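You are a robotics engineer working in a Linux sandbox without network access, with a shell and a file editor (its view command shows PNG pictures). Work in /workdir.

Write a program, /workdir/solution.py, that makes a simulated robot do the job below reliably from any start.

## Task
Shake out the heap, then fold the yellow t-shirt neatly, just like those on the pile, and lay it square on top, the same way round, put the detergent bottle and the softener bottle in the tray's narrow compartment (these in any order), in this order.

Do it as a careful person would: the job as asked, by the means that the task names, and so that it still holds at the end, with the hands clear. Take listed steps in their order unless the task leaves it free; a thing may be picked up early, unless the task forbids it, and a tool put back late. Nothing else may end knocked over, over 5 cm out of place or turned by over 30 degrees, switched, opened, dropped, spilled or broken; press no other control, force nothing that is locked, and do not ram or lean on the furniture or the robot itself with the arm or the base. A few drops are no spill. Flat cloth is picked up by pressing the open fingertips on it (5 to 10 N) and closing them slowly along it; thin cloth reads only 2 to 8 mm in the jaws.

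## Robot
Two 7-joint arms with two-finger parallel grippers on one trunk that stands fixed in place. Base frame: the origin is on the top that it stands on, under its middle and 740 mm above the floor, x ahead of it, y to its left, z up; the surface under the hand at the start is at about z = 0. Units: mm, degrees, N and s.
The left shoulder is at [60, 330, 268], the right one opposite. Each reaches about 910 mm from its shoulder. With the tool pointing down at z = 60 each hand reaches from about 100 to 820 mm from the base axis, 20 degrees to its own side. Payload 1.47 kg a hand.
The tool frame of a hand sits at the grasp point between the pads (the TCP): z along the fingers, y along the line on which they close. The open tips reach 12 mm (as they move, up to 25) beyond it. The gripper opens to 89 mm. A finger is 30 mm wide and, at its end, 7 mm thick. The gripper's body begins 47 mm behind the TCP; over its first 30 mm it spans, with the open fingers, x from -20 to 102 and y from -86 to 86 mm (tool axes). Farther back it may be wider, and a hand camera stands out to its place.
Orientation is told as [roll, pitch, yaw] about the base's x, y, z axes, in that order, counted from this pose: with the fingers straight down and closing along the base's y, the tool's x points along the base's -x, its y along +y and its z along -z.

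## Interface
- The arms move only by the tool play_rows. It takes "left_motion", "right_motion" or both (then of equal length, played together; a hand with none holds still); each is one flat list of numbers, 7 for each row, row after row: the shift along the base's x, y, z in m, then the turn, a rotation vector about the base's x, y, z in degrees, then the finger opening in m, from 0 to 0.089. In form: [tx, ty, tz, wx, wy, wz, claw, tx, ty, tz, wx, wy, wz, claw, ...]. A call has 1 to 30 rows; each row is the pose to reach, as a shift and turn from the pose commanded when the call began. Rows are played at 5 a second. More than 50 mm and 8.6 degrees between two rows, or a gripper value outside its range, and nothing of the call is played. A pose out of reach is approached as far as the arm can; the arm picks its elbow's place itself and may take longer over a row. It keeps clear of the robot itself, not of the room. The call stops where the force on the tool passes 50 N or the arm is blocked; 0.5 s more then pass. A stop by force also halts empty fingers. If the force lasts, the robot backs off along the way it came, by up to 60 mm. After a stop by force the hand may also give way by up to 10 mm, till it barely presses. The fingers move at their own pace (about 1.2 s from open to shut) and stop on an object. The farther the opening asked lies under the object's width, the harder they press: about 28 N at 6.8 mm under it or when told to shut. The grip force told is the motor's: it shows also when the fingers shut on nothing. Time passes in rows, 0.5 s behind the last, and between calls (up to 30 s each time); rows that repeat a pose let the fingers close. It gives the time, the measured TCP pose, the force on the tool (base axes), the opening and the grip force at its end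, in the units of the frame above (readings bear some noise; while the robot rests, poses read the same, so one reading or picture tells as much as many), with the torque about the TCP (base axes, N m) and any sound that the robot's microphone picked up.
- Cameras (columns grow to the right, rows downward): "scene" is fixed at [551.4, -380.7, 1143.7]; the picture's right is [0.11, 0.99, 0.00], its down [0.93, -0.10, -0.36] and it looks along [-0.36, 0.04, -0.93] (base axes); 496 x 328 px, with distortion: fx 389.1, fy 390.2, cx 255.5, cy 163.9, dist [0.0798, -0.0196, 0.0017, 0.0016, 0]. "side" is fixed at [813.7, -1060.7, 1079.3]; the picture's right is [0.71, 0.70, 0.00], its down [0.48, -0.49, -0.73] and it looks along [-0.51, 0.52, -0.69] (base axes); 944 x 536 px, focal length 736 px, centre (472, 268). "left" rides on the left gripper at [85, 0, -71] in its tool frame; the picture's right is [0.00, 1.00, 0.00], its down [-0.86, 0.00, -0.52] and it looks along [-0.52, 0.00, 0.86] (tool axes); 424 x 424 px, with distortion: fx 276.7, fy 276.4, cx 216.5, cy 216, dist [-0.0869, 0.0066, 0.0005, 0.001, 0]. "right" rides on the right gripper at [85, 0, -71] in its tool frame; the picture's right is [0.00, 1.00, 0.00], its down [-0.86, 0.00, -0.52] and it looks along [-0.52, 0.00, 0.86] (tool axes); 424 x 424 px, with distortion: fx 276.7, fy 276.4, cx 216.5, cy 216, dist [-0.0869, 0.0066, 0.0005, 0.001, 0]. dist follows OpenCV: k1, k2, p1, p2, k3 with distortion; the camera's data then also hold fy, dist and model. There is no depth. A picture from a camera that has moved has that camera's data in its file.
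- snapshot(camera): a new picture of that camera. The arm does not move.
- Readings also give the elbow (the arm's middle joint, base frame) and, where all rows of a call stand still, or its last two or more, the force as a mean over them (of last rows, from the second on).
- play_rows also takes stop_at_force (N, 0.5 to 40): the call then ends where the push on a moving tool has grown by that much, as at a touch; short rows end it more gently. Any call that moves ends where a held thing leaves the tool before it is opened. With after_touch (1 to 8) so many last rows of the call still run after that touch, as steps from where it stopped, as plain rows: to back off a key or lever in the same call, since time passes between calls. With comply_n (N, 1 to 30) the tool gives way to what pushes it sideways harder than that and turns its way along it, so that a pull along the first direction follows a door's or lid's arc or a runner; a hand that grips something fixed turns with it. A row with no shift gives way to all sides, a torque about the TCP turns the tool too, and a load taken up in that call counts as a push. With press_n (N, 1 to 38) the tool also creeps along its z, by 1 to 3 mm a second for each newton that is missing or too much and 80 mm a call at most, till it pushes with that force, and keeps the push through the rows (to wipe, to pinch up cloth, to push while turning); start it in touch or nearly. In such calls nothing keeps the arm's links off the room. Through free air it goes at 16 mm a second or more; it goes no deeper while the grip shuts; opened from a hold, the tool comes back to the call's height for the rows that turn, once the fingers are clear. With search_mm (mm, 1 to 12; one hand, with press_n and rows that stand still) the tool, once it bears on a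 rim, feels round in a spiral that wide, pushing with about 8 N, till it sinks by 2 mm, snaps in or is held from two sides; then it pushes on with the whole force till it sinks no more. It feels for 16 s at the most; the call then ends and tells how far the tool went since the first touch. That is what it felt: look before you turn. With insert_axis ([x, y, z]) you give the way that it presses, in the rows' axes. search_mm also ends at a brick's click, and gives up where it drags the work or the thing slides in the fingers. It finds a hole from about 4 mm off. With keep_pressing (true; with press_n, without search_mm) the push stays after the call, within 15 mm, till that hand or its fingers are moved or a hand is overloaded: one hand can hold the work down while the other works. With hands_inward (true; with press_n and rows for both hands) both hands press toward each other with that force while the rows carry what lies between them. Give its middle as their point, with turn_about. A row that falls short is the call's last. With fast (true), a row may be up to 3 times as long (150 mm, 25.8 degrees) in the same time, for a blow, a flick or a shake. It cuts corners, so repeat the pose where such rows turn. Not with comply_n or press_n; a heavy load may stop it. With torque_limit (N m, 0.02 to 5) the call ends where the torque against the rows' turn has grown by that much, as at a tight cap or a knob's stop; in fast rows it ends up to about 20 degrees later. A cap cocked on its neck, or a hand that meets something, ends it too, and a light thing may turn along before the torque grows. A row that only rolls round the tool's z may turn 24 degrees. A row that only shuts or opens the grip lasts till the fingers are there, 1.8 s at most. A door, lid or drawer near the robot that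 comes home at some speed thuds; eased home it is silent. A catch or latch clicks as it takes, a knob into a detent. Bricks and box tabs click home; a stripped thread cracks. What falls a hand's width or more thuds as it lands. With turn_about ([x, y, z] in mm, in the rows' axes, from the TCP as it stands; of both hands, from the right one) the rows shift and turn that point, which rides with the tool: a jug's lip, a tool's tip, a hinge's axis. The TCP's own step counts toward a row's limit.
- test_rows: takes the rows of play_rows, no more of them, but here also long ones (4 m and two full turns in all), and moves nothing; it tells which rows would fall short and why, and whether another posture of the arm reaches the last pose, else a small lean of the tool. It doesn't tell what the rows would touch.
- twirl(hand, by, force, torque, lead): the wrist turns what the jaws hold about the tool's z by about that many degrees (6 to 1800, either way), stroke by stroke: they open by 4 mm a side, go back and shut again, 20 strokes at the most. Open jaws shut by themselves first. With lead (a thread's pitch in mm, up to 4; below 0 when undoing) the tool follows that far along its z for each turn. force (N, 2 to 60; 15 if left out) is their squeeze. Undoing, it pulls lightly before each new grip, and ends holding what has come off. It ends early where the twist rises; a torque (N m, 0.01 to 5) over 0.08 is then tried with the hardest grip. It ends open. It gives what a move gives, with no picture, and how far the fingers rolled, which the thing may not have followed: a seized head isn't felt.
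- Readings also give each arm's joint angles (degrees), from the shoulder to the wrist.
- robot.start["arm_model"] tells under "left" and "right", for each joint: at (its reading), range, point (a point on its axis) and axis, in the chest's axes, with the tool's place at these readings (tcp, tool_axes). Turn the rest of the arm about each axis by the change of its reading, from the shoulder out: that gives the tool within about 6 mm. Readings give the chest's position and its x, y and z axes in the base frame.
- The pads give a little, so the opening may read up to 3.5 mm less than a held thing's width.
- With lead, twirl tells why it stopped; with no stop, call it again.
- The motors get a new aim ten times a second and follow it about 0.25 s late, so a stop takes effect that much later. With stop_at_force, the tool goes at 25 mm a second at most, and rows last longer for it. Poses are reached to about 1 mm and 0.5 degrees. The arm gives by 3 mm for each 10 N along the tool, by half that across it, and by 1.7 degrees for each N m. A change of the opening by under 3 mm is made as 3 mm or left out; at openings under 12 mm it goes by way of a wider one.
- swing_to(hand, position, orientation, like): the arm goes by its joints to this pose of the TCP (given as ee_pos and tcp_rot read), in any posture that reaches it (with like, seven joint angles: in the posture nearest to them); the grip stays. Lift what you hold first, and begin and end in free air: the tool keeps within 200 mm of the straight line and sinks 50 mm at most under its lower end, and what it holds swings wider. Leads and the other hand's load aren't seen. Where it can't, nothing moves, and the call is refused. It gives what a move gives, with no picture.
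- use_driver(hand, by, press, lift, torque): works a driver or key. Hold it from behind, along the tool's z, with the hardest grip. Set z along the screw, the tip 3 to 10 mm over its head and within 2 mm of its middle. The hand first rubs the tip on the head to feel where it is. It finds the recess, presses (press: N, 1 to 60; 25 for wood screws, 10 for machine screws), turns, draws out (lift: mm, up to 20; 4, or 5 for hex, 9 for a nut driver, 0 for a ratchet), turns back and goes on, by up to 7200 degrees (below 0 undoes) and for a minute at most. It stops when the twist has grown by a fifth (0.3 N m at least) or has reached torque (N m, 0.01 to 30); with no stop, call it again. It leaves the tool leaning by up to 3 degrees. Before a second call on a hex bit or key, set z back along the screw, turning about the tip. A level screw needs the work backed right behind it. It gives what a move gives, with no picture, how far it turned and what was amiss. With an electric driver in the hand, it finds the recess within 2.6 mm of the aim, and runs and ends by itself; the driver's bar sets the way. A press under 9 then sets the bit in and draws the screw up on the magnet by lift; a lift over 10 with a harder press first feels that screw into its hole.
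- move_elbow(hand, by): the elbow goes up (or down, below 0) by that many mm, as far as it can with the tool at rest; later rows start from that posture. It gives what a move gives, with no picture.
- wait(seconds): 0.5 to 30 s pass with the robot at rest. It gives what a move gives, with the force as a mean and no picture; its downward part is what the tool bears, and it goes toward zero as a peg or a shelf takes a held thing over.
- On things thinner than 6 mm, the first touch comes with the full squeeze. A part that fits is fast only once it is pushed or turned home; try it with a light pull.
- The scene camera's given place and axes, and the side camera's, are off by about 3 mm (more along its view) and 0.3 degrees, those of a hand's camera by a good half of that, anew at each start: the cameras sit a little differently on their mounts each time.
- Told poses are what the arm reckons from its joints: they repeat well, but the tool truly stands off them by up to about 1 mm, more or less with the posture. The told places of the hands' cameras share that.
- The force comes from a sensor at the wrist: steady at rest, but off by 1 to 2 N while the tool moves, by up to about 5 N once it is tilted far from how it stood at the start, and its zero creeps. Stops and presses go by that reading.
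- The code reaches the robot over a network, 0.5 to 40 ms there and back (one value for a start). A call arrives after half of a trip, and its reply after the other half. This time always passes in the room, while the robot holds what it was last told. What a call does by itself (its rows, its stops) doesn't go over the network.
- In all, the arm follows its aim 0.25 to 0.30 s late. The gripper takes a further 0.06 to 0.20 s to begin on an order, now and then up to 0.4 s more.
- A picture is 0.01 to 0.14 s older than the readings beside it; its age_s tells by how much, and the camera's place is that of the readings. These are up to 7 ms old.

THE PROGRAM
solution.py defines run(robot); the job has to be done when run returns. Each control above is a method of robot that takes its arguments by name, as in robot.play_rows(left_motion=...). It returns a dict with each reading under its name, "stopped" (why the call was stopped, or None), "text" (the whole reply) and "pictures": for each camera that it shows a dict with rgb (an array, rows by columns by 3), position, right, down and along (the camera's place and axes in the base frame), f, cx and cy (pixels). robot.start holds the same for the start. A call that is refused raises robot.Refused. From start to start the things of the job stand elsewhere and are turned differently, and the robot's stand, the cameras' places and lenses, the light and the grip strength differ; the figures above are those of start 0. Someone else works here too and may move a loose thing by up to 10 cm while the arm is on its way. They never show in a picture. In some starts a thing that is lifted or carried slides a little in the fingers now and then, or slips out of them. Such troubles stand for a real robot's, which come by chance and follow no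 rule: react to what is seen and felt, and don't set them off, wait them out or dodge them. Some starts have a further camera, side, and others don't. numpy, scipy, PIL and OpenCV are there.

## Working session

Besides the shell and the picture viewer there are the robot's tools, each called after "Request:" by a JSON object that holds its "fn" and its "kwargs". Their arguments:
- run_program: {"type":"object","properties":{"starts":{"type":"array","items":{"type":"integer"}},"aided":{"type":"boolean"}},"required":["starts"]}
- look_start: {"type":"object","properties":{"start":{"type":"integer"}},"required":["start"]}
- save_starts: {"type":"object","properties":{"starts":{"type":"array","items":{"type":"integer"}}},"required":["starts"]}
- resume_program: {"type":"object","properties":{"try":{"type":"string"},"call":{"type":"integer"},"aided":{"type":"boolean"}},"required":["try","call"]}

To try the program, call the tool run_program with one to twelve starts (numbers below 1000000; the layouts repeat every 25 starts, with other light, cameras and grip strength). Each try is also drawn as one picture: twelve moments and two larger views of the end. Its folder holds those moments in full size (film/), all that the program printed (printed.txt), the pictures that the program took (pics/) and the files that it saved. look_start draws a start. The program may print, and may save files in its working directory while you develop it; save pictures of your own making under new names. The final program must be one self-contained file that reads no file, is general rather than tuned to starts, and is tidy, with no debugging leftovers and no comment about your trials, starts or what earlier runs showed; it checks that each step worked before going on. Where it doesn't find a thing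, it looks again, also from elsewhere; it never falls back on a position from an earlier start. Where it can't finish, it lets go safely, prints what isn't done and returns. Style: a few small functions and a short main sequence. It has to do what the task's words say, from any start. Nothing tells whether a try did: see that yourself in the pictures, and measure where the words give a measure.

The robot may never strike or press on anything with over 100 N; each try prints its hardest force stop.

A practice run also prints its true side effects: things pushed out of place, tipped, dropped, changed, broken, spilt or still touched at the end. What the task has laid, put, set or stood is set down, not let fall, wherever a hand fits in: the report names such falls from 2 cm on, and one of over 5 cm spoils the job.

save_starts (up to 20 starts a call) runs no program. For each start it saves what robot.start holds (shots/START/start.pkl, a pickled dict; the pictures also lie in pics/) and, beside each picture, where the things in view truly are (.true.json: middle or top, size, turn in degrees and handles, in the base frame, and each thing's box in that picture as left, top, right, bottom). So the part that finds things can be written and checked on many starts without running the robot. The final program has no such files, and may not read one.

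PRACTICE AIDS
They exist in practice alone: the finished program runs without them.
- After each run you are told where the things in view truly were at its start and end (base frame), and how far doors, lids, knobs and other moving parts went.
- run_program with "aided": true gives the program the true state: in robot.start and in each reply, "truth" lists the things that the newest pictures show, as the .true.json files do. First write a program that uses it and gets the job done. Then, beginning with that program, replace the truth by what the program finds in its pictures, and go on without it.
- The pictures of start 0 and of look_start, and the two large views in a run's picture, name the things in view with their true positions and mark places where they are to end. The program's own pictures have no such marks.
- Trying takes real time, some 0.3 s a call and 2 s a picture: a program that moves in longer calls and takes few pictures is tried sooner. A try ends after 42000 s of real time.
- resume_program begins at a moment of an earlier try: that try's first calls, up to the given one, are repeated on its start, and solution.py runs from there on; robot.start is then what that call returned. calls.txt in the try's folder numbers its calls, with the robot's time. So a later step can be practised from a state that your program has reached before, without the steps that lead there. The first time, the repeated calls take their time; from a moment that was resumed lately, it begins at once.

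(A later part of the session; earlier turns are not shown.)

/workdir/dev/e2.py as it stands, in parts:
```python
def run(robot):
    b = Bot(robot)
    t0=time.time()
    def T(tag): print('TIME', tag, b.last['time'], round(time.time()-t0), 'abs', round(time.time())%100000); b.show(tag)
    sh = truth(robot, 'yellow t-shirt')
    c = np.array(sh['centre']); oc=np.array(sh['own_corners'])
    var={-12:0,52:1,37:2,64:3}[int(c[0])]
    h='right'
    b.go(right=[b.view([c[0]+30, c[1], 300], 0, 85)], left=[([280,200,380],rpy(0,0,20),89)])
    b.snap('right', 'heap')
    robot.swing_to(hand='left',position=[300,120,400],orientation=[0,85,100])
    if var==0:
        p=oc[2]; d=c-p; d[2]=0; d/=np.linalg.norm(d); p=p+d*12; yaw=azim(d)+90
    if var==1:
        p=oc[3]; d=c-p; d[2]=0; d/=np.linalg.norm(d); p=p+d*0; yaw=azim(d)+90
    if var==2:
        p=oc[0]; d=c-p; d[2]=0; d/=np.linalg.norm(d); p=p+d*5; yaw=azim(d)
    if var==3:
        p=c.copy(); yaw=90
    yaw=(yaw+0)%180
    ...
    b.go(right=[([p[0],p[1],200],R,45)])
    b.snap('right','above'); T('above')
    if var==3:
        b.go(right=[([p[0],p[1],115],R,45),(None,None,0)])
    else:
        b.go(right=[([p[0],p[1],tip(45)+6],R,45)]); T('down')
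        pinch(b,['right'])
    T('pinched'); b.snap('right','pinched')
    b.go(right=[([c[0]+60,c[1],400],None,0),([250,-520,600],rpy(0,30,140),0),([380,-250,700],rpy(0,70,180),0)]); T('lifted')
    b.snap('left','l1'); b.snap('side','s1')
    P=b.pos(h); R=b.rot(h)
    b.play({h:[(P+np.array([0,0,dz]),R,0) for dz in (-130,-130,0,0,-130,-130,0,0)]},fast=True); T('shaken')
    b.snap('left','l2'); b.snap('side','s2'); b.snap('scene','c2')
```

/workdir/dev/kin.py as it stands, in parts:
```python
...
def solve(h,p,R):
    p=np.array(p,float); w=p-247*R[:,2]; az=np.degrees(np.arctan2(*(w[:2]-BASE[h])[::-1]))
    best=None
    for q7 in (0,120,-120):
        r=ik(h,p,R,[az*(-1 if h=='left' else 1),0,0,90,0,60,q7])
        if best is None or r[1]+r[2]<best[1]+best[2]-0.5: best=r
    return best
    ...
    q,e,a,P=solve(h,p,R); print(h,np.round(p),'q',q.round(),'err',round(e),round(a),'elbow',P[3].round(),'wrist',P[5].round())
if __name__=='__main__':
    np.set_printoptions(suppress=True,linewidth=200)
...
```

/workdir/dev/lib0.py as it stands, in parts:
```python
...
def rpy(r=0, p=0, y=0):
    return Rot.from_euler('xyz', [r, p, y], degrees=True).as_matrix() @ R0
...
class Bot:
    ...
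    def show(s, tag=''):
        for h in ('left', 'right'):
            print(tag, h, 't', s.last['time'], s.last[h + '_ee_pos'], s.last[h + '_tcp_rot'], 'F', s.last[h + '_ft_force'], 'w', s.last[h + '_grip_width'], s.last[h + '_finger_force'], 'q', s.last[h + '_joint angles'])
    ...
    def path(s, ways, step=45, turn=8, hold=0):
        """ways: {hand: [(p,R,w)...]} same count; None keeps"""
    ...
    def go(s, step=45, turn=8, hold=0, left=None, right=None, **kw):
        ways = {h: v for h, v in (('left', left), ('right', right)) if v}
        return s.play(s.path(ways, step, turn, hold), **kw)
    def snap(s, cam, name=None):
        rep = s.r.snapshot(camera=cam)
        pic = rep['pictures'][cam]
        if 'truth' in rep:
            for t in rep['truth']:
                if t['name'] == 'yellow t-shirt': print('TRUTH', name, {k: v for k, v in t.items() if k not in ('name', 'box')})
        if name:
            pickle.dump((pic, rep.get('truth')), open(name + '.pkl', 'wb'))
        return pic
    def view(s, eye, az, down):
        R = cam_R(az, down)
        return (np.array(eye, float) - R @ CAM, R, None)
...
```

```bash
cd /workdir; python3 - <<'E'
import sys; sys.path.insert(0,'dev')
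from kin import *
np.set_printoptions(suppress=True,linewidth=200)
show('left',[420,130,420],rpy(0,-44,-90))
show('right',[400,-300,700],rpy(0,35,180))
show('right',[280,-500,600],rpy(0,20,140))
show('right',[100,-600,400],rpy(0,0,100))
E
python3 - <<'E'
s=open('/workdir/dev/e2.py').read()
s=s.replace("""    b.go(right=[b.view([c[0]+30, c[1], 300], 0, 85)], left=[([280,200,380],rpy(0,0,20),89)])
    b.snap('right', 'heap')
    robot.swing_to(hand='left',position=[300,120,400],orientation=[0,85,100])
""","""    b.go(right=[b.view([c[0]+30, c[1], 330], 0, 85)], left=[([420,130,420],rpy(0,0,20),89),(None,rpy(0,0,150),89),(None,rpy(0,0,270),89),(None,rpy(0,-44,270),89)])
    b.snap('right', 'heap')
""")
s=s.replace("([250,-520,600],rpy(0,30,140),0),([380,-250,700],rpy(0,70,180),0)","([280,-520,640],rpy(0,20,140),0),([400,-300,700],rpy(0,35,180),0)")
open('/workdir/dev/e2.py','w').write(s)
E
cat dev/lib0.py dev/e2.py > solution.py
```

```text
left [420 130 420] q [  5. -23.   0. 119.  45.  82.  90.] err 0 0 elbow [ -3. 335. 559.] wrist [344. 301. 598.]
right [ 400 -300  700] q [  8. -20.   1.  65.  -5. 100.   6.] err 0 0 elbow [  12. -336.  562.] wrist [ 197. -308.  859.]
right [ 280 -500  600] q [-37. -32.   0.  87.  -1. 106.   3.] err 0 0 elbow [ -29. -263.  544.] wrist [ 158. -403.  806.]
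right [ 100 -600  400] q [-82. -37.  -0. 121.  -0.  96.  -2.] err 0 0 elbow [  40. -196.  533.] wrist [  89. -525.  647.]
```

Request:
{"fn": "run_program", "kwargs": {"starts": [1,8,3,13], "aided": true}}

```text
start 1: the program ran to its end; ended at 32 s after 15 calls; force stops 0; side effects: offer tee is still touched; picture: runs/005_start1/film.png
truly, at the start (base frame, mm): yellow t-shirt middle [-12.0, -678.0, 32.0], its own corners (two of the hem, then the upper outer ends) [[65.0, -661.0, 1.0], [-5.0, -680.0, 1.0], [-77.0, -588.0, 1.0], [54.0, -745.0, 1.0]], the middle of its top edge [-99.0, -668.0, 5.0], 20% lying open; detergent bottle middle [380.0, -658.0, 64.0], turned 109.0 degrees; tray's narrow compartment top [204.0, 181.0, 4.0], turned 84.0 degrees; softener bottle middle [265.0, -627.0, 64.0], turned 61.0 degrees; folded yellow t-shirt middle [375.0, 166.0, 35.0], turned 85.0 degrees; folded yellow t-shirt middle [369.0, 170.0, 14.0], turned 84.0 degrees; brown offer tray middle [332.0, 169.0, 8.0], turned 84.0 degrees
truly, at the end (base frame, mm): yellow t-shirt middle [434.0, -293.0, 457.0], its own corners (two of the hem, then the upper outer ends) [[392.0, -337.0, 249.0], [458.0, -324.0, 400.0], [415.0, -299.0, 674.0], [484.0, -287.0, 255.0]], the middle of its top edge [392.0, -330.0, 466.0], 10% lying open; detergent bottle middle [380.0, -658.0, 64.0], turned 109.0 degrees; tray's narrow compartment top [204.0, 181.0, 4.0], turned 84.0 degrees; softener bottle middle [265.0, -627.0, 64.0], turned 61.0 degrees; folded yellow t-shirt middle [375.0, 166.0, 35.0], turned 85.0 degrees; folded yellow t-shirt middle [369.0, 170.0, 14.0], turned 84.0 degrees; brown offer tray middle [332.0, 169.0, 8.0], turned 84.0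 degrees
 [-128.0, -641.0, 2.0], [-21.0, -766.0, 6.0]], 'top_z': 102.0, 'own_corners': [[65.0, -659.0, 1.0], [-14.0, -665.0, 1.0], [-68.0, -596.0, 2.0], [54.0, -745.0, 1.0]], 'lies_open': 0.21, 'neck': [-109.0, -663.0, 4.0]}
TIME lifted 29.2 405 abs 36030
lifted left t 29.2 [420.1, 130.5, 420.5] [0.1, -44.3, -90.2] F [0.8, 0.8, -0.9] w 88.8 0.0 q [17.2, -22.9, -8.9, 119.3, 41.2, 78.7, 92.0]
lifted right t 29.2 [400.2, -298.3, 697.8] [-0.2, 35.0, 179.8] F [-0.4, -0.1, -0.5] w 4.5 25.9 q [-27.0, -21.9, 16.6, 65.2, 11.9, 100.7, -3.6]
TRUTH l1 {'centre': [428.0, -302.0, 458.0], 'corners': [[480.0, -358.0, 324.0], [429.0, -217.0, 363.0], [399.0, -216.0, 335.0], [376.0, -371.0, 284.0]], 'top_z': 709.0, 'own_corners': [[378.0, -352.0, 255.0], [448.0, -337.0, 402.0], [415.0, -299.0, 674.0], [472.0, -316.0, 255.0]], 'lies_open': 0.1, 'neck': [389.0, -335.0, 468.0]}
TRUTH s1 {'centre': [429.0, -301.0, 458.0], 'corners': [[481.0, -357.0, 324.0], [430.0, -216.0, 363.0], [400.0, -215.0, 335.0], [376.0, -370.0, 284.0]], 'top_z': 709.0, 'own_corners': [[378.0, -350.0, 255.0], [449.0, -337.0, 402.0], [415.0, -299.0, 674.0], [473.0, -315.0, 255.0]], 'lies_open': 0.1, 'neck': [389.0, -335.0, 467.0]}
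TIME shaken 32.2 471 abs 36095
shaken left t 32.2 [420.1, 130.4, 420.5] [0.1, -44.3, -90.2] F [0.8, 0.7, -0.9] w 88.8 0.0 q [17.2, -22.9, -8.8, 119.3, 41.2, 78.7, 92.0]
shaken right t 32.2 [400.1, -298.5, 697.9] [0.3, 34.8, -180.0] F [-0.1, -0.2, -0.9] w 4.5 26.2 q [-26.3, -21.6, 16.6, 64.8, 11.0, 100.9, -3.4]
TRUTH l2 {'centre': [434.0, -292.0, 457.0], 'corners': [[495.0, -271.0, 262.0], [414.0, -195.0, 334.0], [388.0, -350.0, 268.0], [481.0, -339.0, 329.0]], 'top_z': 709.0, 'own_corners': [[391.0, -336.0, 249.0], [458.0, -323.0, 400.0], [415.0, -299.0, 674.0], [484.0, -286.0, 255.0]], 'lies_open': 0.1, 'neck': [392.0, -329.0, 465.0]}
TRUTH s2 {'centre': [434.0, -292.0, 457.0], 'corners': [[495.0, -271.0, 262.0], [414.0, -195.0, 334.0], [388.0, -350.0, 269.0], [481.0, -340.0, 329.0]], 'top_z': 709.0, 'own_corners': [[391.0, -336.0, 249.0], [458.0, -323.0, 400.0], [415.0, -299.0, 674.0], [484.0, -287.0, 255.0]], 'lies_open': 0.1, 'neck': [392.0, -329.0, 465.0]}
TRUTH c2 {'centre': [434.0, -292.0, 457.0], 'corners': [[495.0, -272.0, 262.0], [413.0, -196.0, 333.0], [389.0, -351.0, 269.0], [481.0, -340.0, 329.0]], 'top_z': 709.0, 'own_corners': [[392.0, -337.0, 249.0], [458.0, -324.0, 400.0], [415.0, -299.0, 674.0], [484.0, -287.0, 255.0]], 'lies_open': 0.1, 'neck': [392.0, -329.0, 466.0]}

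start 8: the program ran to its end; ended at 31 s after 16 calls; force stops 0; side effects: offer tee is still touched; picture: runs/005_start8/film.png
truly, at the start (base frame, mm): yellow t-shirt middle [52.0, -559.0, 32.0], its own corners (two of the hem, then the upper outer ends) [[130.0, -575.0, 1.0], [57.0, -564.0, 1.0], [29.0, -451.0, 1.0], [85.0, -648.0, 1.0]], the middle of its top edge [-24.0, -516.0, 5.0], 21% lying open; detergent bottle middle [506.0, -631.0, 64.0], turned 84.0 degrees; tray's narrow compartment top [310.0, 144.0, 4.0], turned 86.0 degrees; softener bottle middle [387.0, -647.0, 64.0], turned 79.0 degrees; folded yellow t-shirt middle [482.0, 133.0, 35.0], turned 86.0 degrees; brown offer tray middle [438.0, 135.0, 8.0], turned 86.0 degrees; folded yellow t-shirt middle [475.0, 136.0, 14.0], turned 85.0 degrees
truly, at the end (base frame, mm): yellow t-shirt middle [419.0, -307.0, 479.0], its own corners (two of the hem, then the upper outer ends) [[413.0, -239.0, 414.0], [407.0, -365.0, 257.0], [417.0, -273.0, 283.0], [413.0, -300.0, 677.0]], the middle of its top edge [471.0, -335.0, 490.0], 12% lying open; detergent bottle middle [506.0, -631.0, 64.0], turned 84.0 degrees; tray's narrow compartment top [310.0, 144.0, 4.0], turned 86.0 degrees; softener bottle middle [387.0, -647.0, 64.0], turned 79.0 degrees; folded yellow t-shirt middle [482.0, 133.0, 35.0], turned 86.0 degrees; folded yellow t-shirt middle [475.0, 136.0, 14.0], turned 85.0 degrees; brown offer tray middle [438.0, 135.0, 8.0], turned 86.0 degrees
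.0, 13.0], [-35.0, -500.0, 2.0], [24.0, -657.0, 2.0]], 'top_z': 98.0, 'own_corners': [[130.0, -575.0, 1.0], [59.0, -565.0, 1.0], [29.0, -452.0, 1.0], [86.0, -649.0, 3.0]], 'lies_open': 0.21, 'neck': [-24.0, -524.0, 6.0]}
TIME lifted 28.3 391 abs 36015
lifted left t 28.3 [419.8, 130.6, 420.2] [0.1, -44.1, -90.3] F [-0.2, -0.1, -0.1] w 88.8 0.0 q [6.9, -22.5, -0.9, 118.9, 44.1, 81.3, 89.7]
lifted right t 28.3 [399.7, -300.7, 699.7] [-0.2, 34.9, -179.7] F [0.1, 0.0, -0.9] w 7.2 6.7 q [-8.3, -20.1, 8.0, 64.6, 3.1, 100.3, 1.2]
TRUTH l1 {'centre': [434.0, -288.0, 480.0], 'corners': [[529.0, -300.0, 351.0], [468.0, -208.0, 343.0], [360.0, -258.0, 377.0], [405.0, -349.0, 292.0]], 'top_z': 692.0, 'own_corners': [[434.0, -211.0, 426.0], [439.0, -335.0, 255.0], [448.0, -225.0, 290.0], [412.0, -300.0, 676.0]], 'lies_open': 0.13, 'neck': [482.0, -320.0, 491.0]}
TRUTH s1 {'centre': [434.0, -288.0, 480.0], 'corners': [[530.0, -299.0, 351.0], [468.0, -207.0, 344.0], [360.0, -257.0, 377.0], [406.0, -347.0, 291.0]], 'top_z': 692.0, 'own_corners': [[434.0, -210.0, 426.0], [440.0, -333.0, 254.0], [448.0, -224.0, 290.0], [412.0, -300.0, 676.0]], 'lies_open': 0.12, 'neck': [482.0, -319.0, 491.0]}
TIME shaken 31.3 454 abs 36078
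shaken left t 31.3 [419.9, 130.7, 420.2] [0.2, -44.1, -90.3] F [-0.2, -0.1, -0.3] w 88.8 0.0 q [6.9, -22.5, -0.9, 118.9, 44.1, 81.3, 89.7]
shaken right t 31.3 [400.3, -301.2, 700.2] [-0.3, 35.0, -179.8] F [0.3, 0.4, -0.7] w 7.2 6.1 q [-8.5, -19.9, 8.0, 64.4, 3.2, 100.3, 1.2]
TRUTH l2 {'centre': [420.0, -307.0, 479.0], 'corners': [[507.0, -325.0, 345.0], [403.0, -237.0, 412.0], [333.0, -292.0, 379.0], [369.0, -376.0, 321.0]], 'top_z': 692.0, 'own_corners': [[413.0, -240.0, 414.0], [408.0, -365.0, 257.0], [418.0, -272.0, 283.0], [413.0, -300.0, 677.0]], 'lies_open': 0.12, 'neck': [471.0, -336.0, 490.0]}
TRUTH s2 {'centre': [420.0, -307.0, 479.0], 'corners': [[507.0, -325.0, 345.0], [403.0, -237.0, 412.0], [332.0, -292.0, 379.0], [370.0, -376.0, 321.0]], 'top_z': 692.0, 'own_corners': [[413.0, -239.0, 414.0], [408.0, -365.0, 257.0], [417.0, -272.0, 282.0], [413.0, -300.0, 677.0]], 'lies_open': 0.12, 'neck': [471.0, -336.0, 490.0]}
TRUTH c2 {'centre': [419.0, -307.0, 479.0], 'corners': [[507.0, -325.0, 345.0], [403.0, -237.0, 412.0], [332.0, -292.0, 380.0], [370.0, -376.0, 321.0]], 'top_z': 692.0, 'own_corners': [[413.0, -239.0, 414.0], [407.0, -365.0, 257.0], [417.0, -273.0, 283.0], [413.0, -300.0, 677.0]], 'lies_open': 0.12, 'neck': [471.0, -335.0, 490.0]}

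start 3: the program ran to its end; ended at 33 s after 16 calls; force stops 0; side effects: offer tee is still touched; picture: runs/005_start3/film.png
truly, at the start (base frame, mm): yellow t-shirt middle [37.0, -564.0, 32.0], its own corners (two of the hem, then the upper outer ends) [[116.0, -567.0, 1.0], [43.0, -568.0, 1.0], [-2.0, -461.0, 1.0], [84.0, -646.0, 1.0]], the middle of its top edge [-44.0, -533.0, 5.0], 21% lying open; detergent bottle middle [531.0, -630.0, 64.0], turned 75.0 degrees; tray's narrow compartment top [300.0, 149.0, 4.0], turned 95.0 degrees; softener bottle middle [439.0, -651.0, 64.0], turned 98.0 degrees; folded yellow t-shirt middle [471.0, 166.0, 35.0], turned 96.0 degrees; brown offer tray middle [428.0, 161.0, 8.0], turned 95.0 degrees; folded yellow t-shirt middle [463.0, 161.0, 14.0], turned 95.0 degrees
truly, at the end (base frame, mm): yellow t-shirt middle [445.0, -299.0, 570.0], its own corners (two of the hem, then the upper outer ends) [[429.0, -312.0, 608.0], [421.0, -367.0, 476.0], [476.0, -242.0, 378.0], [392.0, -333.0, 503.0]], the middle of its top edge [428.0, -332.0, 465.0], 12% lying open; detergent bottle middle [531.0, -630.0, 64.0], turned 75.0 degrees; tray's narrow compartment top [300.0, 149.0, 4.0], turned 95.0 degrees; softener bottle middle [439.0, -651.0, 64.0], turned 98.0 degrees; folded yellow t-shirt middle [471.0, 166.0, 35.0], turned 96.0 degrees; folded yellow t-shirt middle [463.0, 161.0, 14.0], turned 95.0 degrees; brown offer tray middle [428.0, 161.0, 8.0], turned 95.0 degrees
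, -463.0, 3.0], [-59.0, -511.0, 2.0], [14.0, -650.0, 6.0]], 'top_z': 86.0, 'own_corners': [[117.0, -558.0, 1.0], [39.0, -565.0, 1.0], [-3.0, -461.0, 1.0], [91.0, -640.0, 1.0]], 'lies_open': 0.21, 'neck': [-45.0, -533.0, 5.0]}
TIME lifted 29.6 497 abs 36122
lifted left t 29.6 [419.9, 130.6, 420.3] [0.3, -44.2, -90.2] F [-0.3, 0.2, 0.2] w 88.8 0.1 q [14.7, -22.9, -6.9, 119.4, 41.9, 79.1, 91.4]
lifted right t 29.6 [400.4, -299.5, 699.9] [0.1, 34.9, -179.9] F [0.5, 0.4, -0.8] w 7.6 7.4 q [-8.7, -19.8, 8.6, 64.3, 2.7, 100.4, 1.6]
TRUTH l1 {'centre': [445.0, -300.0, 569.0], 'corners': [[543.0, -303.0, 527.0], [493.0, -220.0, 390.0], [381.0, -312.0, 522.0], [411.0, -388.0, 511.0]], 'top_z': 719.0, 'own_corners': [[427.0, -312.0, 610.0], [414.0, -378.0, 481.0], [480.0, -234.0, 379.0], [385.0, -333.0, 506.0]], 'lies_open': 0.12, 'neck': [424.0, -339.0, 467.0]}
TRUTH s1 {'centre': [444.0, -302.0, 569.0], 'corners': [[543.0, -305.0, 527.0], [490.0, -228.0, 388.0], [377.0, -324.0, 522.0], [411.0, -390.0, 511.0]], 'top_z': 719.0, 'own_corners': [[426.0, -313.0, 610.0], [415.0, -381.0, 481.0], [477.0, -242.0, 378.0], [384.0, -334.0, 507.0]], 'lies_open': 0.12, 'neck': [423.0, -342.0, 467.0]}
TIME shaken 32.6 548 abs 36172
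shaken left t 32.6 [420.0, 130.6, 420.3] [0.3, -44.2, -90.2] F [-0.4, 0.3, 0.4] w 88.8 0.0 q [14.7, -22.9, -6.9, 119.4, 41.9, 79.1, 91.4]
shaken right t 32.6 [400.0, -300.4, 700.7] [0.1, 35.0, 180.0] F [0.2, 0.3, -0.7] w 7.6 7.0 q [-7.3, -19.8, 7.8, 64.2, 2.1, 100.4, 2.0]
TRUTH l2 {'centre': [445.0, -299.0, 570.0], 'corners': [[548.0, -292.0, 532.0], [479.0, -229.0, 389.0], [375.0, -339.0, 597.0], [419.0, -375.0, 495.0]], 'top_z': 719.0, 'own_corners': [[429.0, -311.0, 608.0], [423.0, -368.0, 476.0], [473.0, -243.0, 378.0], [396.0, -333.0, 503.0]], 'lies_open': 0.11, 'neck': [429.0, -331.0, 465.0]}
TRUTH s2 {'centre': [445.0, -299.0, 570.0], 'corners': [[548.0, -293.0, 532.0], [480.0, -229.0, 389.0], [374.0, -339.0, 597.0], [419.0, -375.0, 495.0]], 'top_z': 719.0, 'own_corners': [[429.0, -311.0, 608.0], [422.0, -368.0, 476.0], [474.0, -243.0, 378.0], [395.0, -333.0, 503.0]], 'lies_open': 0.11, 'neck': [429.0, -331.0, 465.0]}
TRUTH c2 {'centre': [445.0, -299.0, 570.0], 'corners': [[548.0, -294.0, 532.0], [481.0, -228.0, 390.0], [374.0, -338.0, 590.0], [413.0, -375.0, 506.0]], 'top_z': 719.0, 'own_corners': [[429.0, -311.0, 608.0], [421.0, -367.0, 476.0], [475.0, -242.0, 378.0], [393.0, -333.0, 503.0]], 'lies_open': 0.12, 'neck': [428.0, -332.0, 465.0]}

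start 13: the program ran to its end; ended at 21 s after 14 calls; force stops 0; side effects: offer tee is still touched; picture: runs/005_start13/film.png
truly, at the start (base frame, mm): yellow t-shirt middle [64.0, -555.0, 32.0], its own corners (two of the hem, then the upper outer ends) [[143.0, -554.0, 1.0], [70.0, -559.0, 1.0], [19.0, -454.0, 1.0], [115.0, -635.0, 1.0]], the middle of its top edge [-19.0, -528.0, 5.0], 21% lying open; detergent bottle middle [519.0, -629.0, 64.0], turned 78.0 degrees; tray's narrow compartment top [292.0, 148.0, 4.0], turned 90.0 degrees; softener bottle middle [437.0, -654.0, 64.0], turned 102.0 degrees; folded yellow t-shirt middle [463.0, 150.0, 35.0], turned 91.0 degrees; brown offer tray middle [420.0, 148.0, 8.0], turned 90.0 degrees; folded yellow t-shirt middle [456.0, 149.0, 14.0], turned 90.0 degrees
truly, at the end (base frame, mm): yellow t-shirt middle [86.0, -571.0, 90.0], its own corners (two of the hem, then the upper outer ends) [[134.0, -510.0, 29.0], [63.0, -505.0, 29.0], [8.0, -542.0, 1.0], [157.0, -615.0, 1.0]], the middle of its top edge [51.0, -593.0, 5.0], 18% lying open; detergent bottle middle [519.0, -629.0, 64.0], turned 78.0 degrees; tray's narrow compartment top [292.0, 148.0, 4.0], turned 90.0 degrees; softener bottle middle [437.0, -654.0, 64.0], turned 102.0 degrees; folded yellow t-shirt middle [463.0, 150.0, 35.0], turned 91.0 degrees; folded yellow t-shirt middle [456.0, 149.0, 14.0], turned 90.0 degrees; brown offer tray middle [420.0, 148.0, 8.0], turned 90.0 degrees
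.0, 8.0], [-34.0, -506.0, 2.0], [130.0, -658.0, 3.0]], 'top_z': 112.0, 'own_corners': [[143.0, -554.0, 2.0], [70.0, -559.0, 1.0], [19.0, -454.0, 1.0], [115.0, -635.0, 1.0]], 'lies_open': 0.21, 'neck': [-19.0, -528.0, 5.0]}
STOP stopped in row 5 (right hand): the arm was blocked; the commanded pose is now the measured one
TIME lifted 18.7 99 abs 35724
lifted left t 18.7 [420.6, 130.0, 420.1] [-0.2, -44.2, -89.9] F [-0.2, -0.6, 0.2] w 88.9 0.1 q [7.5, -22.4, -1.4, 118.9, 44.1, 81.0, 90.0]
lifted right t 18.7 [88.7, -554.8, 236.7] [0.2, 0.5, 89.9] F [0.1, 0.0, -0.3] w 4.0 27.9 q [-49.7, -58.7, -24.1, 155.3, -21.1, 81.4, 30.5]
TRUTH l1 {'centre': [88.0, -571.0, 91.0], 'corners': [[183.0, -616.0, 3.0], [95.0, -452.0, 106.0], [-2.0, -533.0, 5.0], [102.0, -690.0, 3.0]], 'top_z': 234.0, 'own_corners': [[143.0, -511.0, 31.0], [100.0, -527.0, 26.0], [12.0, -535.0, 1.0], [156.0, -616.0, 1.0]], 'lies_open': 0.17, 'neck': [52.0, -593.0, 5.0]}
TRUTH s1 {'centre': [88.0, -571.0, 91.0], 'corners': [[183.0, -616.0, 2.0], [95.0, -452.0, 106.0], [-2.0, -533.0, 5.0], [102.0, -690.0, 3.0]], 'top_z': 234.0, 'own_corners': [[144.0, -511.0, 31.0], [100.0, -527.0, 26.0], [12.0, -536.0, 1.0], [156.0, -616.0, 1.0]], 'lies_open': 0.18, 'neck': [52.0, -593.0, 5.0]}
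TIME shaken 21.0 149 abs 35774
shaken left t 21.0 [420.6, 130.1, 420.1] [-0.1, -44.2, -89.9] F [0.1, -0.4, 0.0] w 88.9 0.0 q [7.5, -22.4, -1.4, 118.9, 44.1, 81.0, 90.0]
shaken right t 21.0 [88.9, -554.9, 236.4] [0.1, 0.5, 89.9] F [0.0, -0.1, -0.5] w 4.0 28.0 q [-55.4, -56.9, -20.2, 155.7, -17.4, 79.6, 26.5]
TRUTH l2 {'centre': [86.0, -571.0, 90.0], 'corners': [[185.0, -616.0, 3.0], [82.0, -451.0, 106.0], [-3.0, -591.0, 33.0], [104.0, -689.0, 4.0]], 'top_z': 234.0, 'own_corners': [[136.0, -512.0, 28.0], [64.0, -505.0, 29.0], [8.0, -542.0, 1.0], [157.0, -615.0, 1.0]], 'lies_open': 0.18, 'neck': [51.0, -593.0, 5.0]}
TRUTH s2 {'centre': [86.0, -571.0, 90.0], 'corners': [[185.0, -615.0, 3.0], [82.0, -451.0, 106.0], [-5.0, -540.0, 6.0], [104.0, -689.0, 4.0]], 'top_z': 234.0, 'own_corners': [[136.0, -512.0, 28.0], [64.0, -505.0, 29.0], [8.0, -542.0, 1.0], [157.0, -615.0, 1.0]], 'lies_open': 0.18, 'neck': [51.0, -593.0, 5.0]}
TRUTH c2 {'centre': [86.0, -571.0, 90.0], 'corners': [[185.0, -615.0, 3.0], [81.0, -451.0, 106.0], [-5.0, -540.0, 6.0], [103.0, -689.0, 4.0]], 'top_z': 234.0, 'own_corners': [[134.0, -511.0, 28.0], [63.0, -505.0, 29.0], [8.0, -542.0, 1.0], [157.0, -615.0, 1.0]], 'lies_open': 0.18, 'neck': [51.0, -593.0, 5.0]}
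```

```bash
cd /workdir; cat > dev/mont.py <<'E'
import sys,cv2,numpy as np,pickle
def load(f):
    if f.endswith('.pkl'):
        p=pickle.load(open(f,'rb')); p=p[0] if isinstance(p,tuple) else p
        return p['rgb'][:,:,::-1].copy()
    return cv2.imread(f)
def mont(files,cols,size,out='/workdir/dev/v.png',label=True):
    ims=[]
    for f in files:
        crop=None
        if isinstance(f,str):
            name=f
            if '@' in f: f,c=f.split('@'); crop=list(map(int,c.split(',')))
            try: im=load(f)
            except Exception: im=None
            if im is None: im=np.zeros((10,10,3),np.uint8)
        else: im=f; name=''
        if crop: im=im[crop[1]:crop[3],crop[0]:crop[2]]
        s=size/max(im.shape[:2]); im=cv2.resize(im,None,fx=s,fy=s,interpolation=cv2.INTER_CUBIC if s>1 else cv2.INTER_AREA)
        if label: cv2.putText(im,name.replace('runs/','').replace('pics/','').split('@')[0][-30:],(3,12),0,0.4,(255,255,255),1)
        ims.append(im)
    rows=[]
    for i in range(0,len(ims),cols):
        r=ims[i:i+cols]; H=max(a.shape[0] for a in r)
        r=np.hstack([np.pad(a,((0,H-a.shape[0]),(0,0),(0,0))) for a in r]); rows.append(r)
    W=max(r.shape[1] for r in rows)
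    cv2.imwrite(out,np.vstack([np.pad(r,((0,0),(0,W-r.shape[1]),(0,0))) for r in rows]))
if __name__=='__main__': mont(sys.argv[3:],int(sys.argv[1]),int(sys.argv[2]))
E
python3 dev/mont.py 4 380 $(for s in 1 8 3 13; do for n in above pinched l2 s2; do echo runs/005_start$s/$n.pkl; done; done); for s in 1 8 3 13; do grep -h TIME runs/005_start$s/printed.txt | tr '\n' ';'; echo; grep -h "pinched right" runs/005_start$s/printed.txt; done; cat runs/005_start8/calls.txt | tr '\n' ';'
```

```text
TIME above 11.8 17 abs 35642;TIME down 13.3 29 abs 35653;TIME pinched 22.1 263 abs 35888;TIME lifted 29.2 405 abs 36030;TIME shaken 32.2 471 abs 36095;
pinched right t 22.1 [-70.0, -599.4, 28.9] [0.1, 0.2, 36.0] F [0.5, -0.7, 7.1] w 7.7 5.9 q [-79.4, -6.9, -39.1, 163.6, -12.1, 22.1, 36.9]
TIME above 11.3 16 abs 35640;TIME down 12.6 25 abs 35649;TIME pinched 20.8 220 abs 35844;TIME lifted 28.3 391 abs 36015;TIME shaken 31.3 454 abs 36078;
pinched right t 20.8 [84.8, -648.3, 29.2] [0.0, 0.3, 20.6] F [-0.4, 0.8, 7.8] w 7.6 8.2 q [-60.6, -2.5, -25.5, 159.8, -3.6, 22.4, 76.7]
TIME above 11.0 16 abs 35641;TIME down 12.5 31 abs 35655;TIME pinched 21.0 297 abs 35921;TIME lifted 29.6 497 abs 36122;TIME shaken 32.6 548 abs 36172;
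pinched right t 21.0 [111.6, -568.7, 36.0] [-0.2, -0.1, -2.2] F [-0.1, -1.2, 6.9] w 8.8 10.4 q [-70.0, -19.0, -10.4, 174.3, -8.2, 24.4, 109.7]
TIME above 14.0 23 abs 35648;TIME pinched 17.2 73 abs 35698;TIME lifted 18.7 99 abs 35724;TIME shaken 21.0 149 abs 35774;
pinched right t 17.2 [64.1, -554.7, 115.0] [0.2, -0.1, 90.0] F [0.3, -0.2, 0.3] w 4.0 28.1 q [-56.4, -52.3, -37.8, 171.0, -34.3, 59.7, 27.3]
1 6.6 s play_rows;2 9.7 s play_rows;3 9.7 s snapshot;4 11.3 s play_rows;5 11.3 s snapshot;6 12.6 s play_rows;7 20.8 s play_rows;8 20.8 s snapshot;9 27.4 s play_rows;10 28.3 s play_rows;11 28.3 s snapshot;12 28.3 s snapshot;13 31.3 s play_rows;14 31.3 s snapshot;15 31.4 s snapshot;16 31.4 s snapshot;
```

View /workdir/dev/v.png

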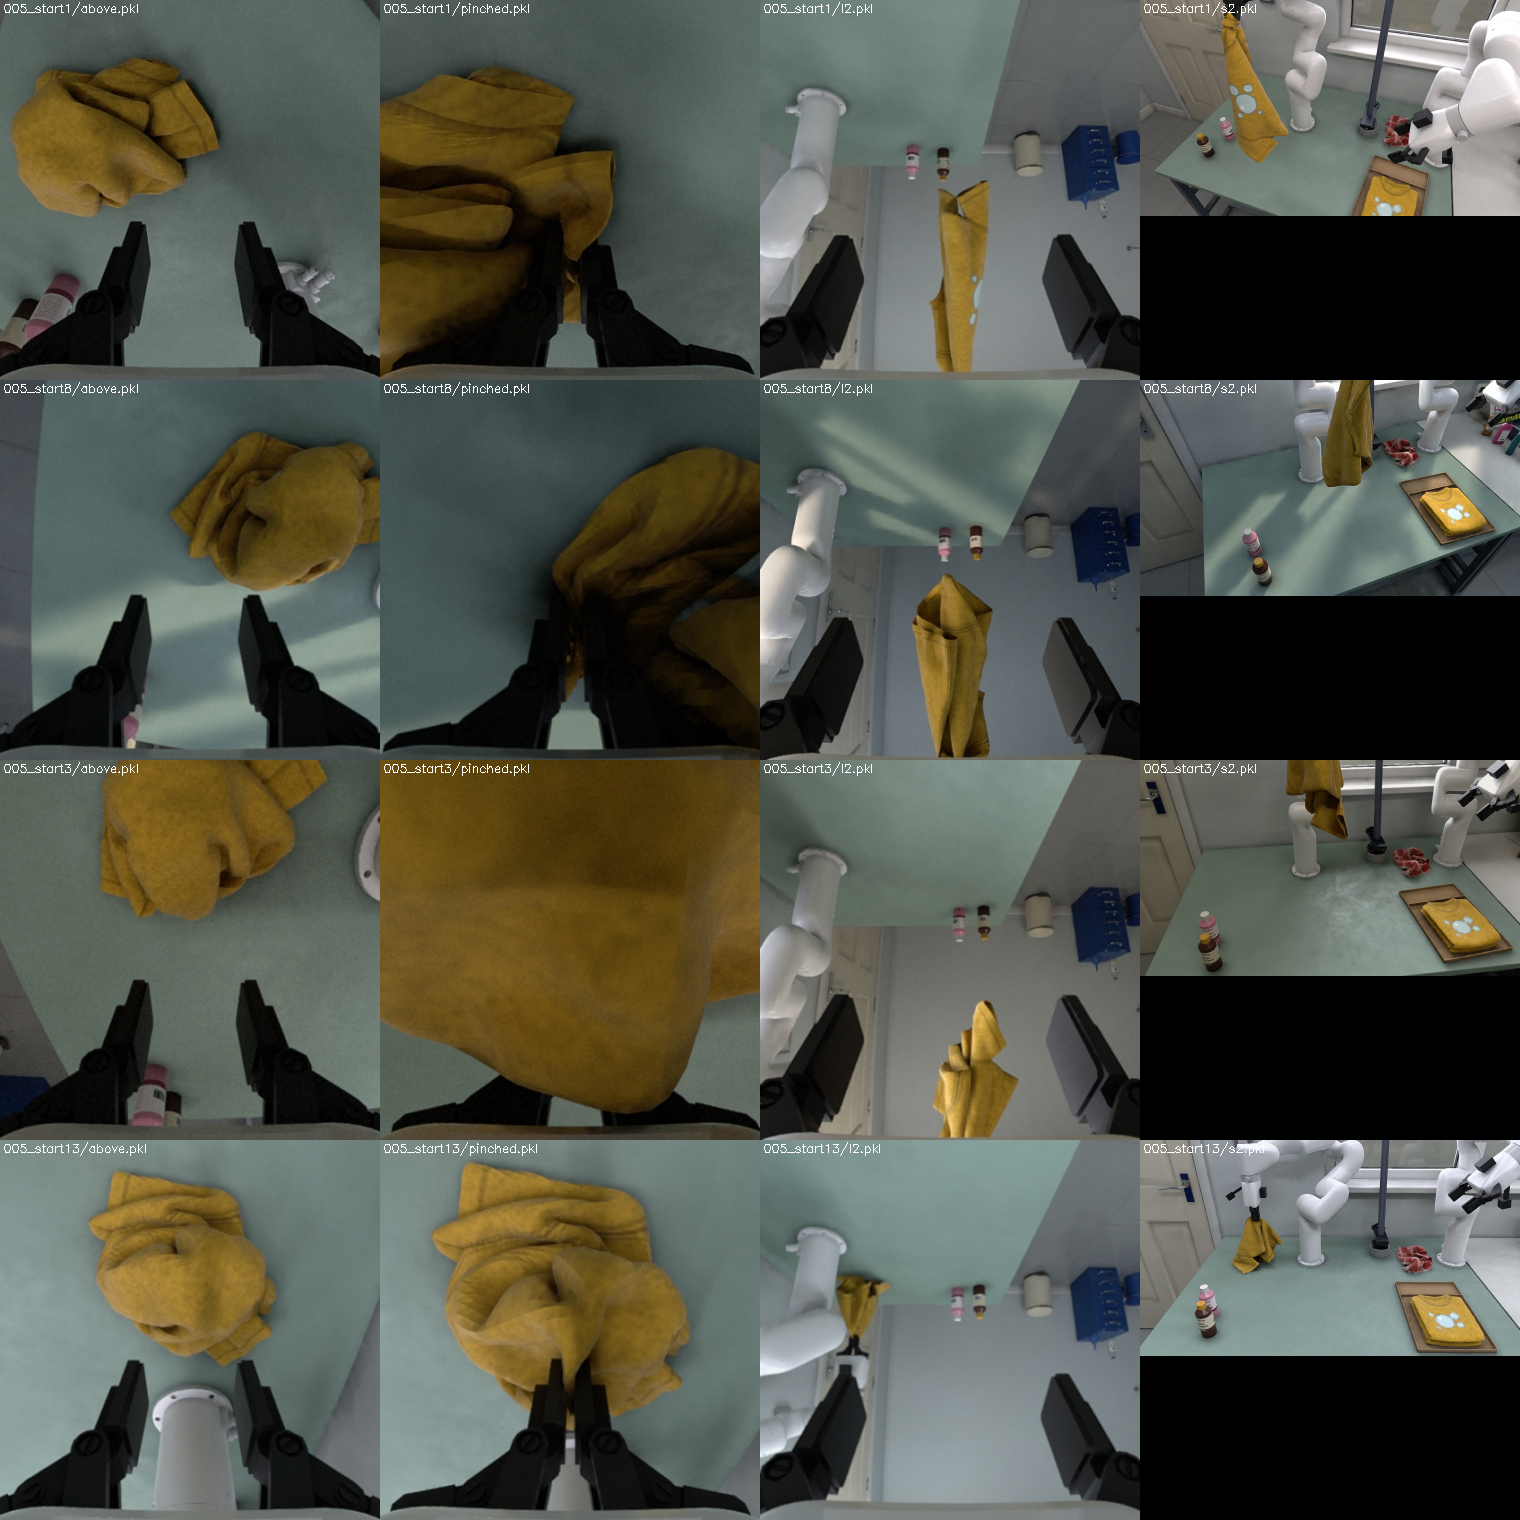

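```bash
cd /workdir; cat > dev/cam.py <<'E'
import numpy as np, cv2, pickle, json
def axes(p): return np.array([p['right'],p['down'],p['along']],float)
def project(p,P):
    P=np.asarray(P,float); c=(P-np.array(p['position']))@axes(p).T
    z=np.where(c[...,2]>1,c[...,2],np.nan); x=c[...,0]/z; y=c[...,1]/z
    k1,k2,p1,p2,k3=p.get('dist',np.zeros(5)); r2=x*x+y*y
    r2=np.where(r2<2.2,r2,np.nan)
    g=1+r2*(k1+r2*(k2+r2*k3))
    return np.stack([p['f']*(x*g+2*p1*x*y+p2*(r2+2*x*x))+p['cx'], p.get('fy',p['f'])*(y*g+p1*(r2+2*y*y)+2*p2*x*y)+p['cy']],-1)
def rays(p,uv):
    K=np.array([[p['f'],0,p['cx']],[0,p.get('fy',p['f']),p['cy']],[0,0,1]])
    n=cv2.undistortPoints(np.asarray(uv,float).reshape(-1,1,2),K,np.array(p.get('dist',np.zeros(5)),float)).reshape(-1,2)
    d=np.c_[n,np.ones(len(n))]@axes(p); return d/np.linalg.norm(d,axis=1)[:,None]
def onplane(p,uv,z=0):
    d=rays(p,uv); o=np.array(p['position']); return o+d*((z-o[2])/d[:,2])[:,None]
def ortho(p,x0,x1,y0,y1,z=0,res=1.):
    X,Y=np.meshgrid(np.arange(x0,x1,res),np.arange(y0,y1,res),indexing='ij')
    uv=np.nan_to_num(project(p,np.stack([X,Y,np.full_like(X,z,dtype=float)],-1)),nan=-99).astype(np.float32)
    return cv2.remap(p['rgb'],uv[...,0],uv[...,1],cv2.INTER_CUBIC)
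def tri(ps,uvs):
    A=np.zeros((3,3));b=np.zeros(3)
    for p,uv in zip(ps,uvs):
        d=rays(p,[uv])[0]; M=np.eye(3)-np.outer(d,d); A+=M; b+=M@np.array(p['position'])
    return np.linalg.solve(A,b)
def start(s): return pickle.load(open(f'/workdir/shots/{s}/start.pkl','rb'))
def things(s):
    import glob
    th={}
    for f in glob.glob(f'/workdir/shots/{s}/pics/*.true.json'):
        for t in json.load(open(f))['things']:
            if t['name'] not in th or t.get('centre',[0,0,0])[2]>th[t['name']].get('centre',[0,0,0])[2]: th[t['name']]=t
    return th
def L(f): return pickle.load(open(f,'rb'))
E
cd dev; python3 - <<'E'
from cam import *
from mont import mont
ims=[]
for s,c in ((0,'side'),(8,'side'),(11,'scene'),(19,'scene')):
    im=ortho(start(s)['pictures'][c],-400,700,-1000,500,res=2)[:,:,::-1].copy()
    for x in range(-400,700,100): cv2.line(im,(0,(x+400)//2),(750,(x+400)//2),(0,0,255) if x==0 else (160,160,160),1)
    for y in range(-1000,500,100): cv2.line(im,((y+1000)//2,0),((y+1000)//2,550),(0,0,255) if y==0 else (160,160,160),1)
    ims.append(im)
for f in ('../runs/004_start8/heap.pkl','../runs/005_start13/heap.pkl'):
    p,tr=L(f); t=[t for t in tr if t['name']=='yellow t-shirt'][0]; c=t['centre']
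    im=ortho(p,c[0]-150,c[0]+150,c[1]-190,c[1]+190,res=.5)[:,:,::-1].copy()
    im=(255*(im/im.max())**0.7).astype(np.uint8)
    for i,q in enumerate(t['own_corners']+[t['neck']]):
        u=(int((q[1]-c[1]+190)*2),int((q[0]-c[0]+150)*2)); cv2.circle(im,u,4,(255,0,0),-1); cv2.putText(im,str(i+1),u,0,0.7,(255,255,255),2)
    ims.append(im)
mont(ims,2,750)
E
```

```text
(no output)
```

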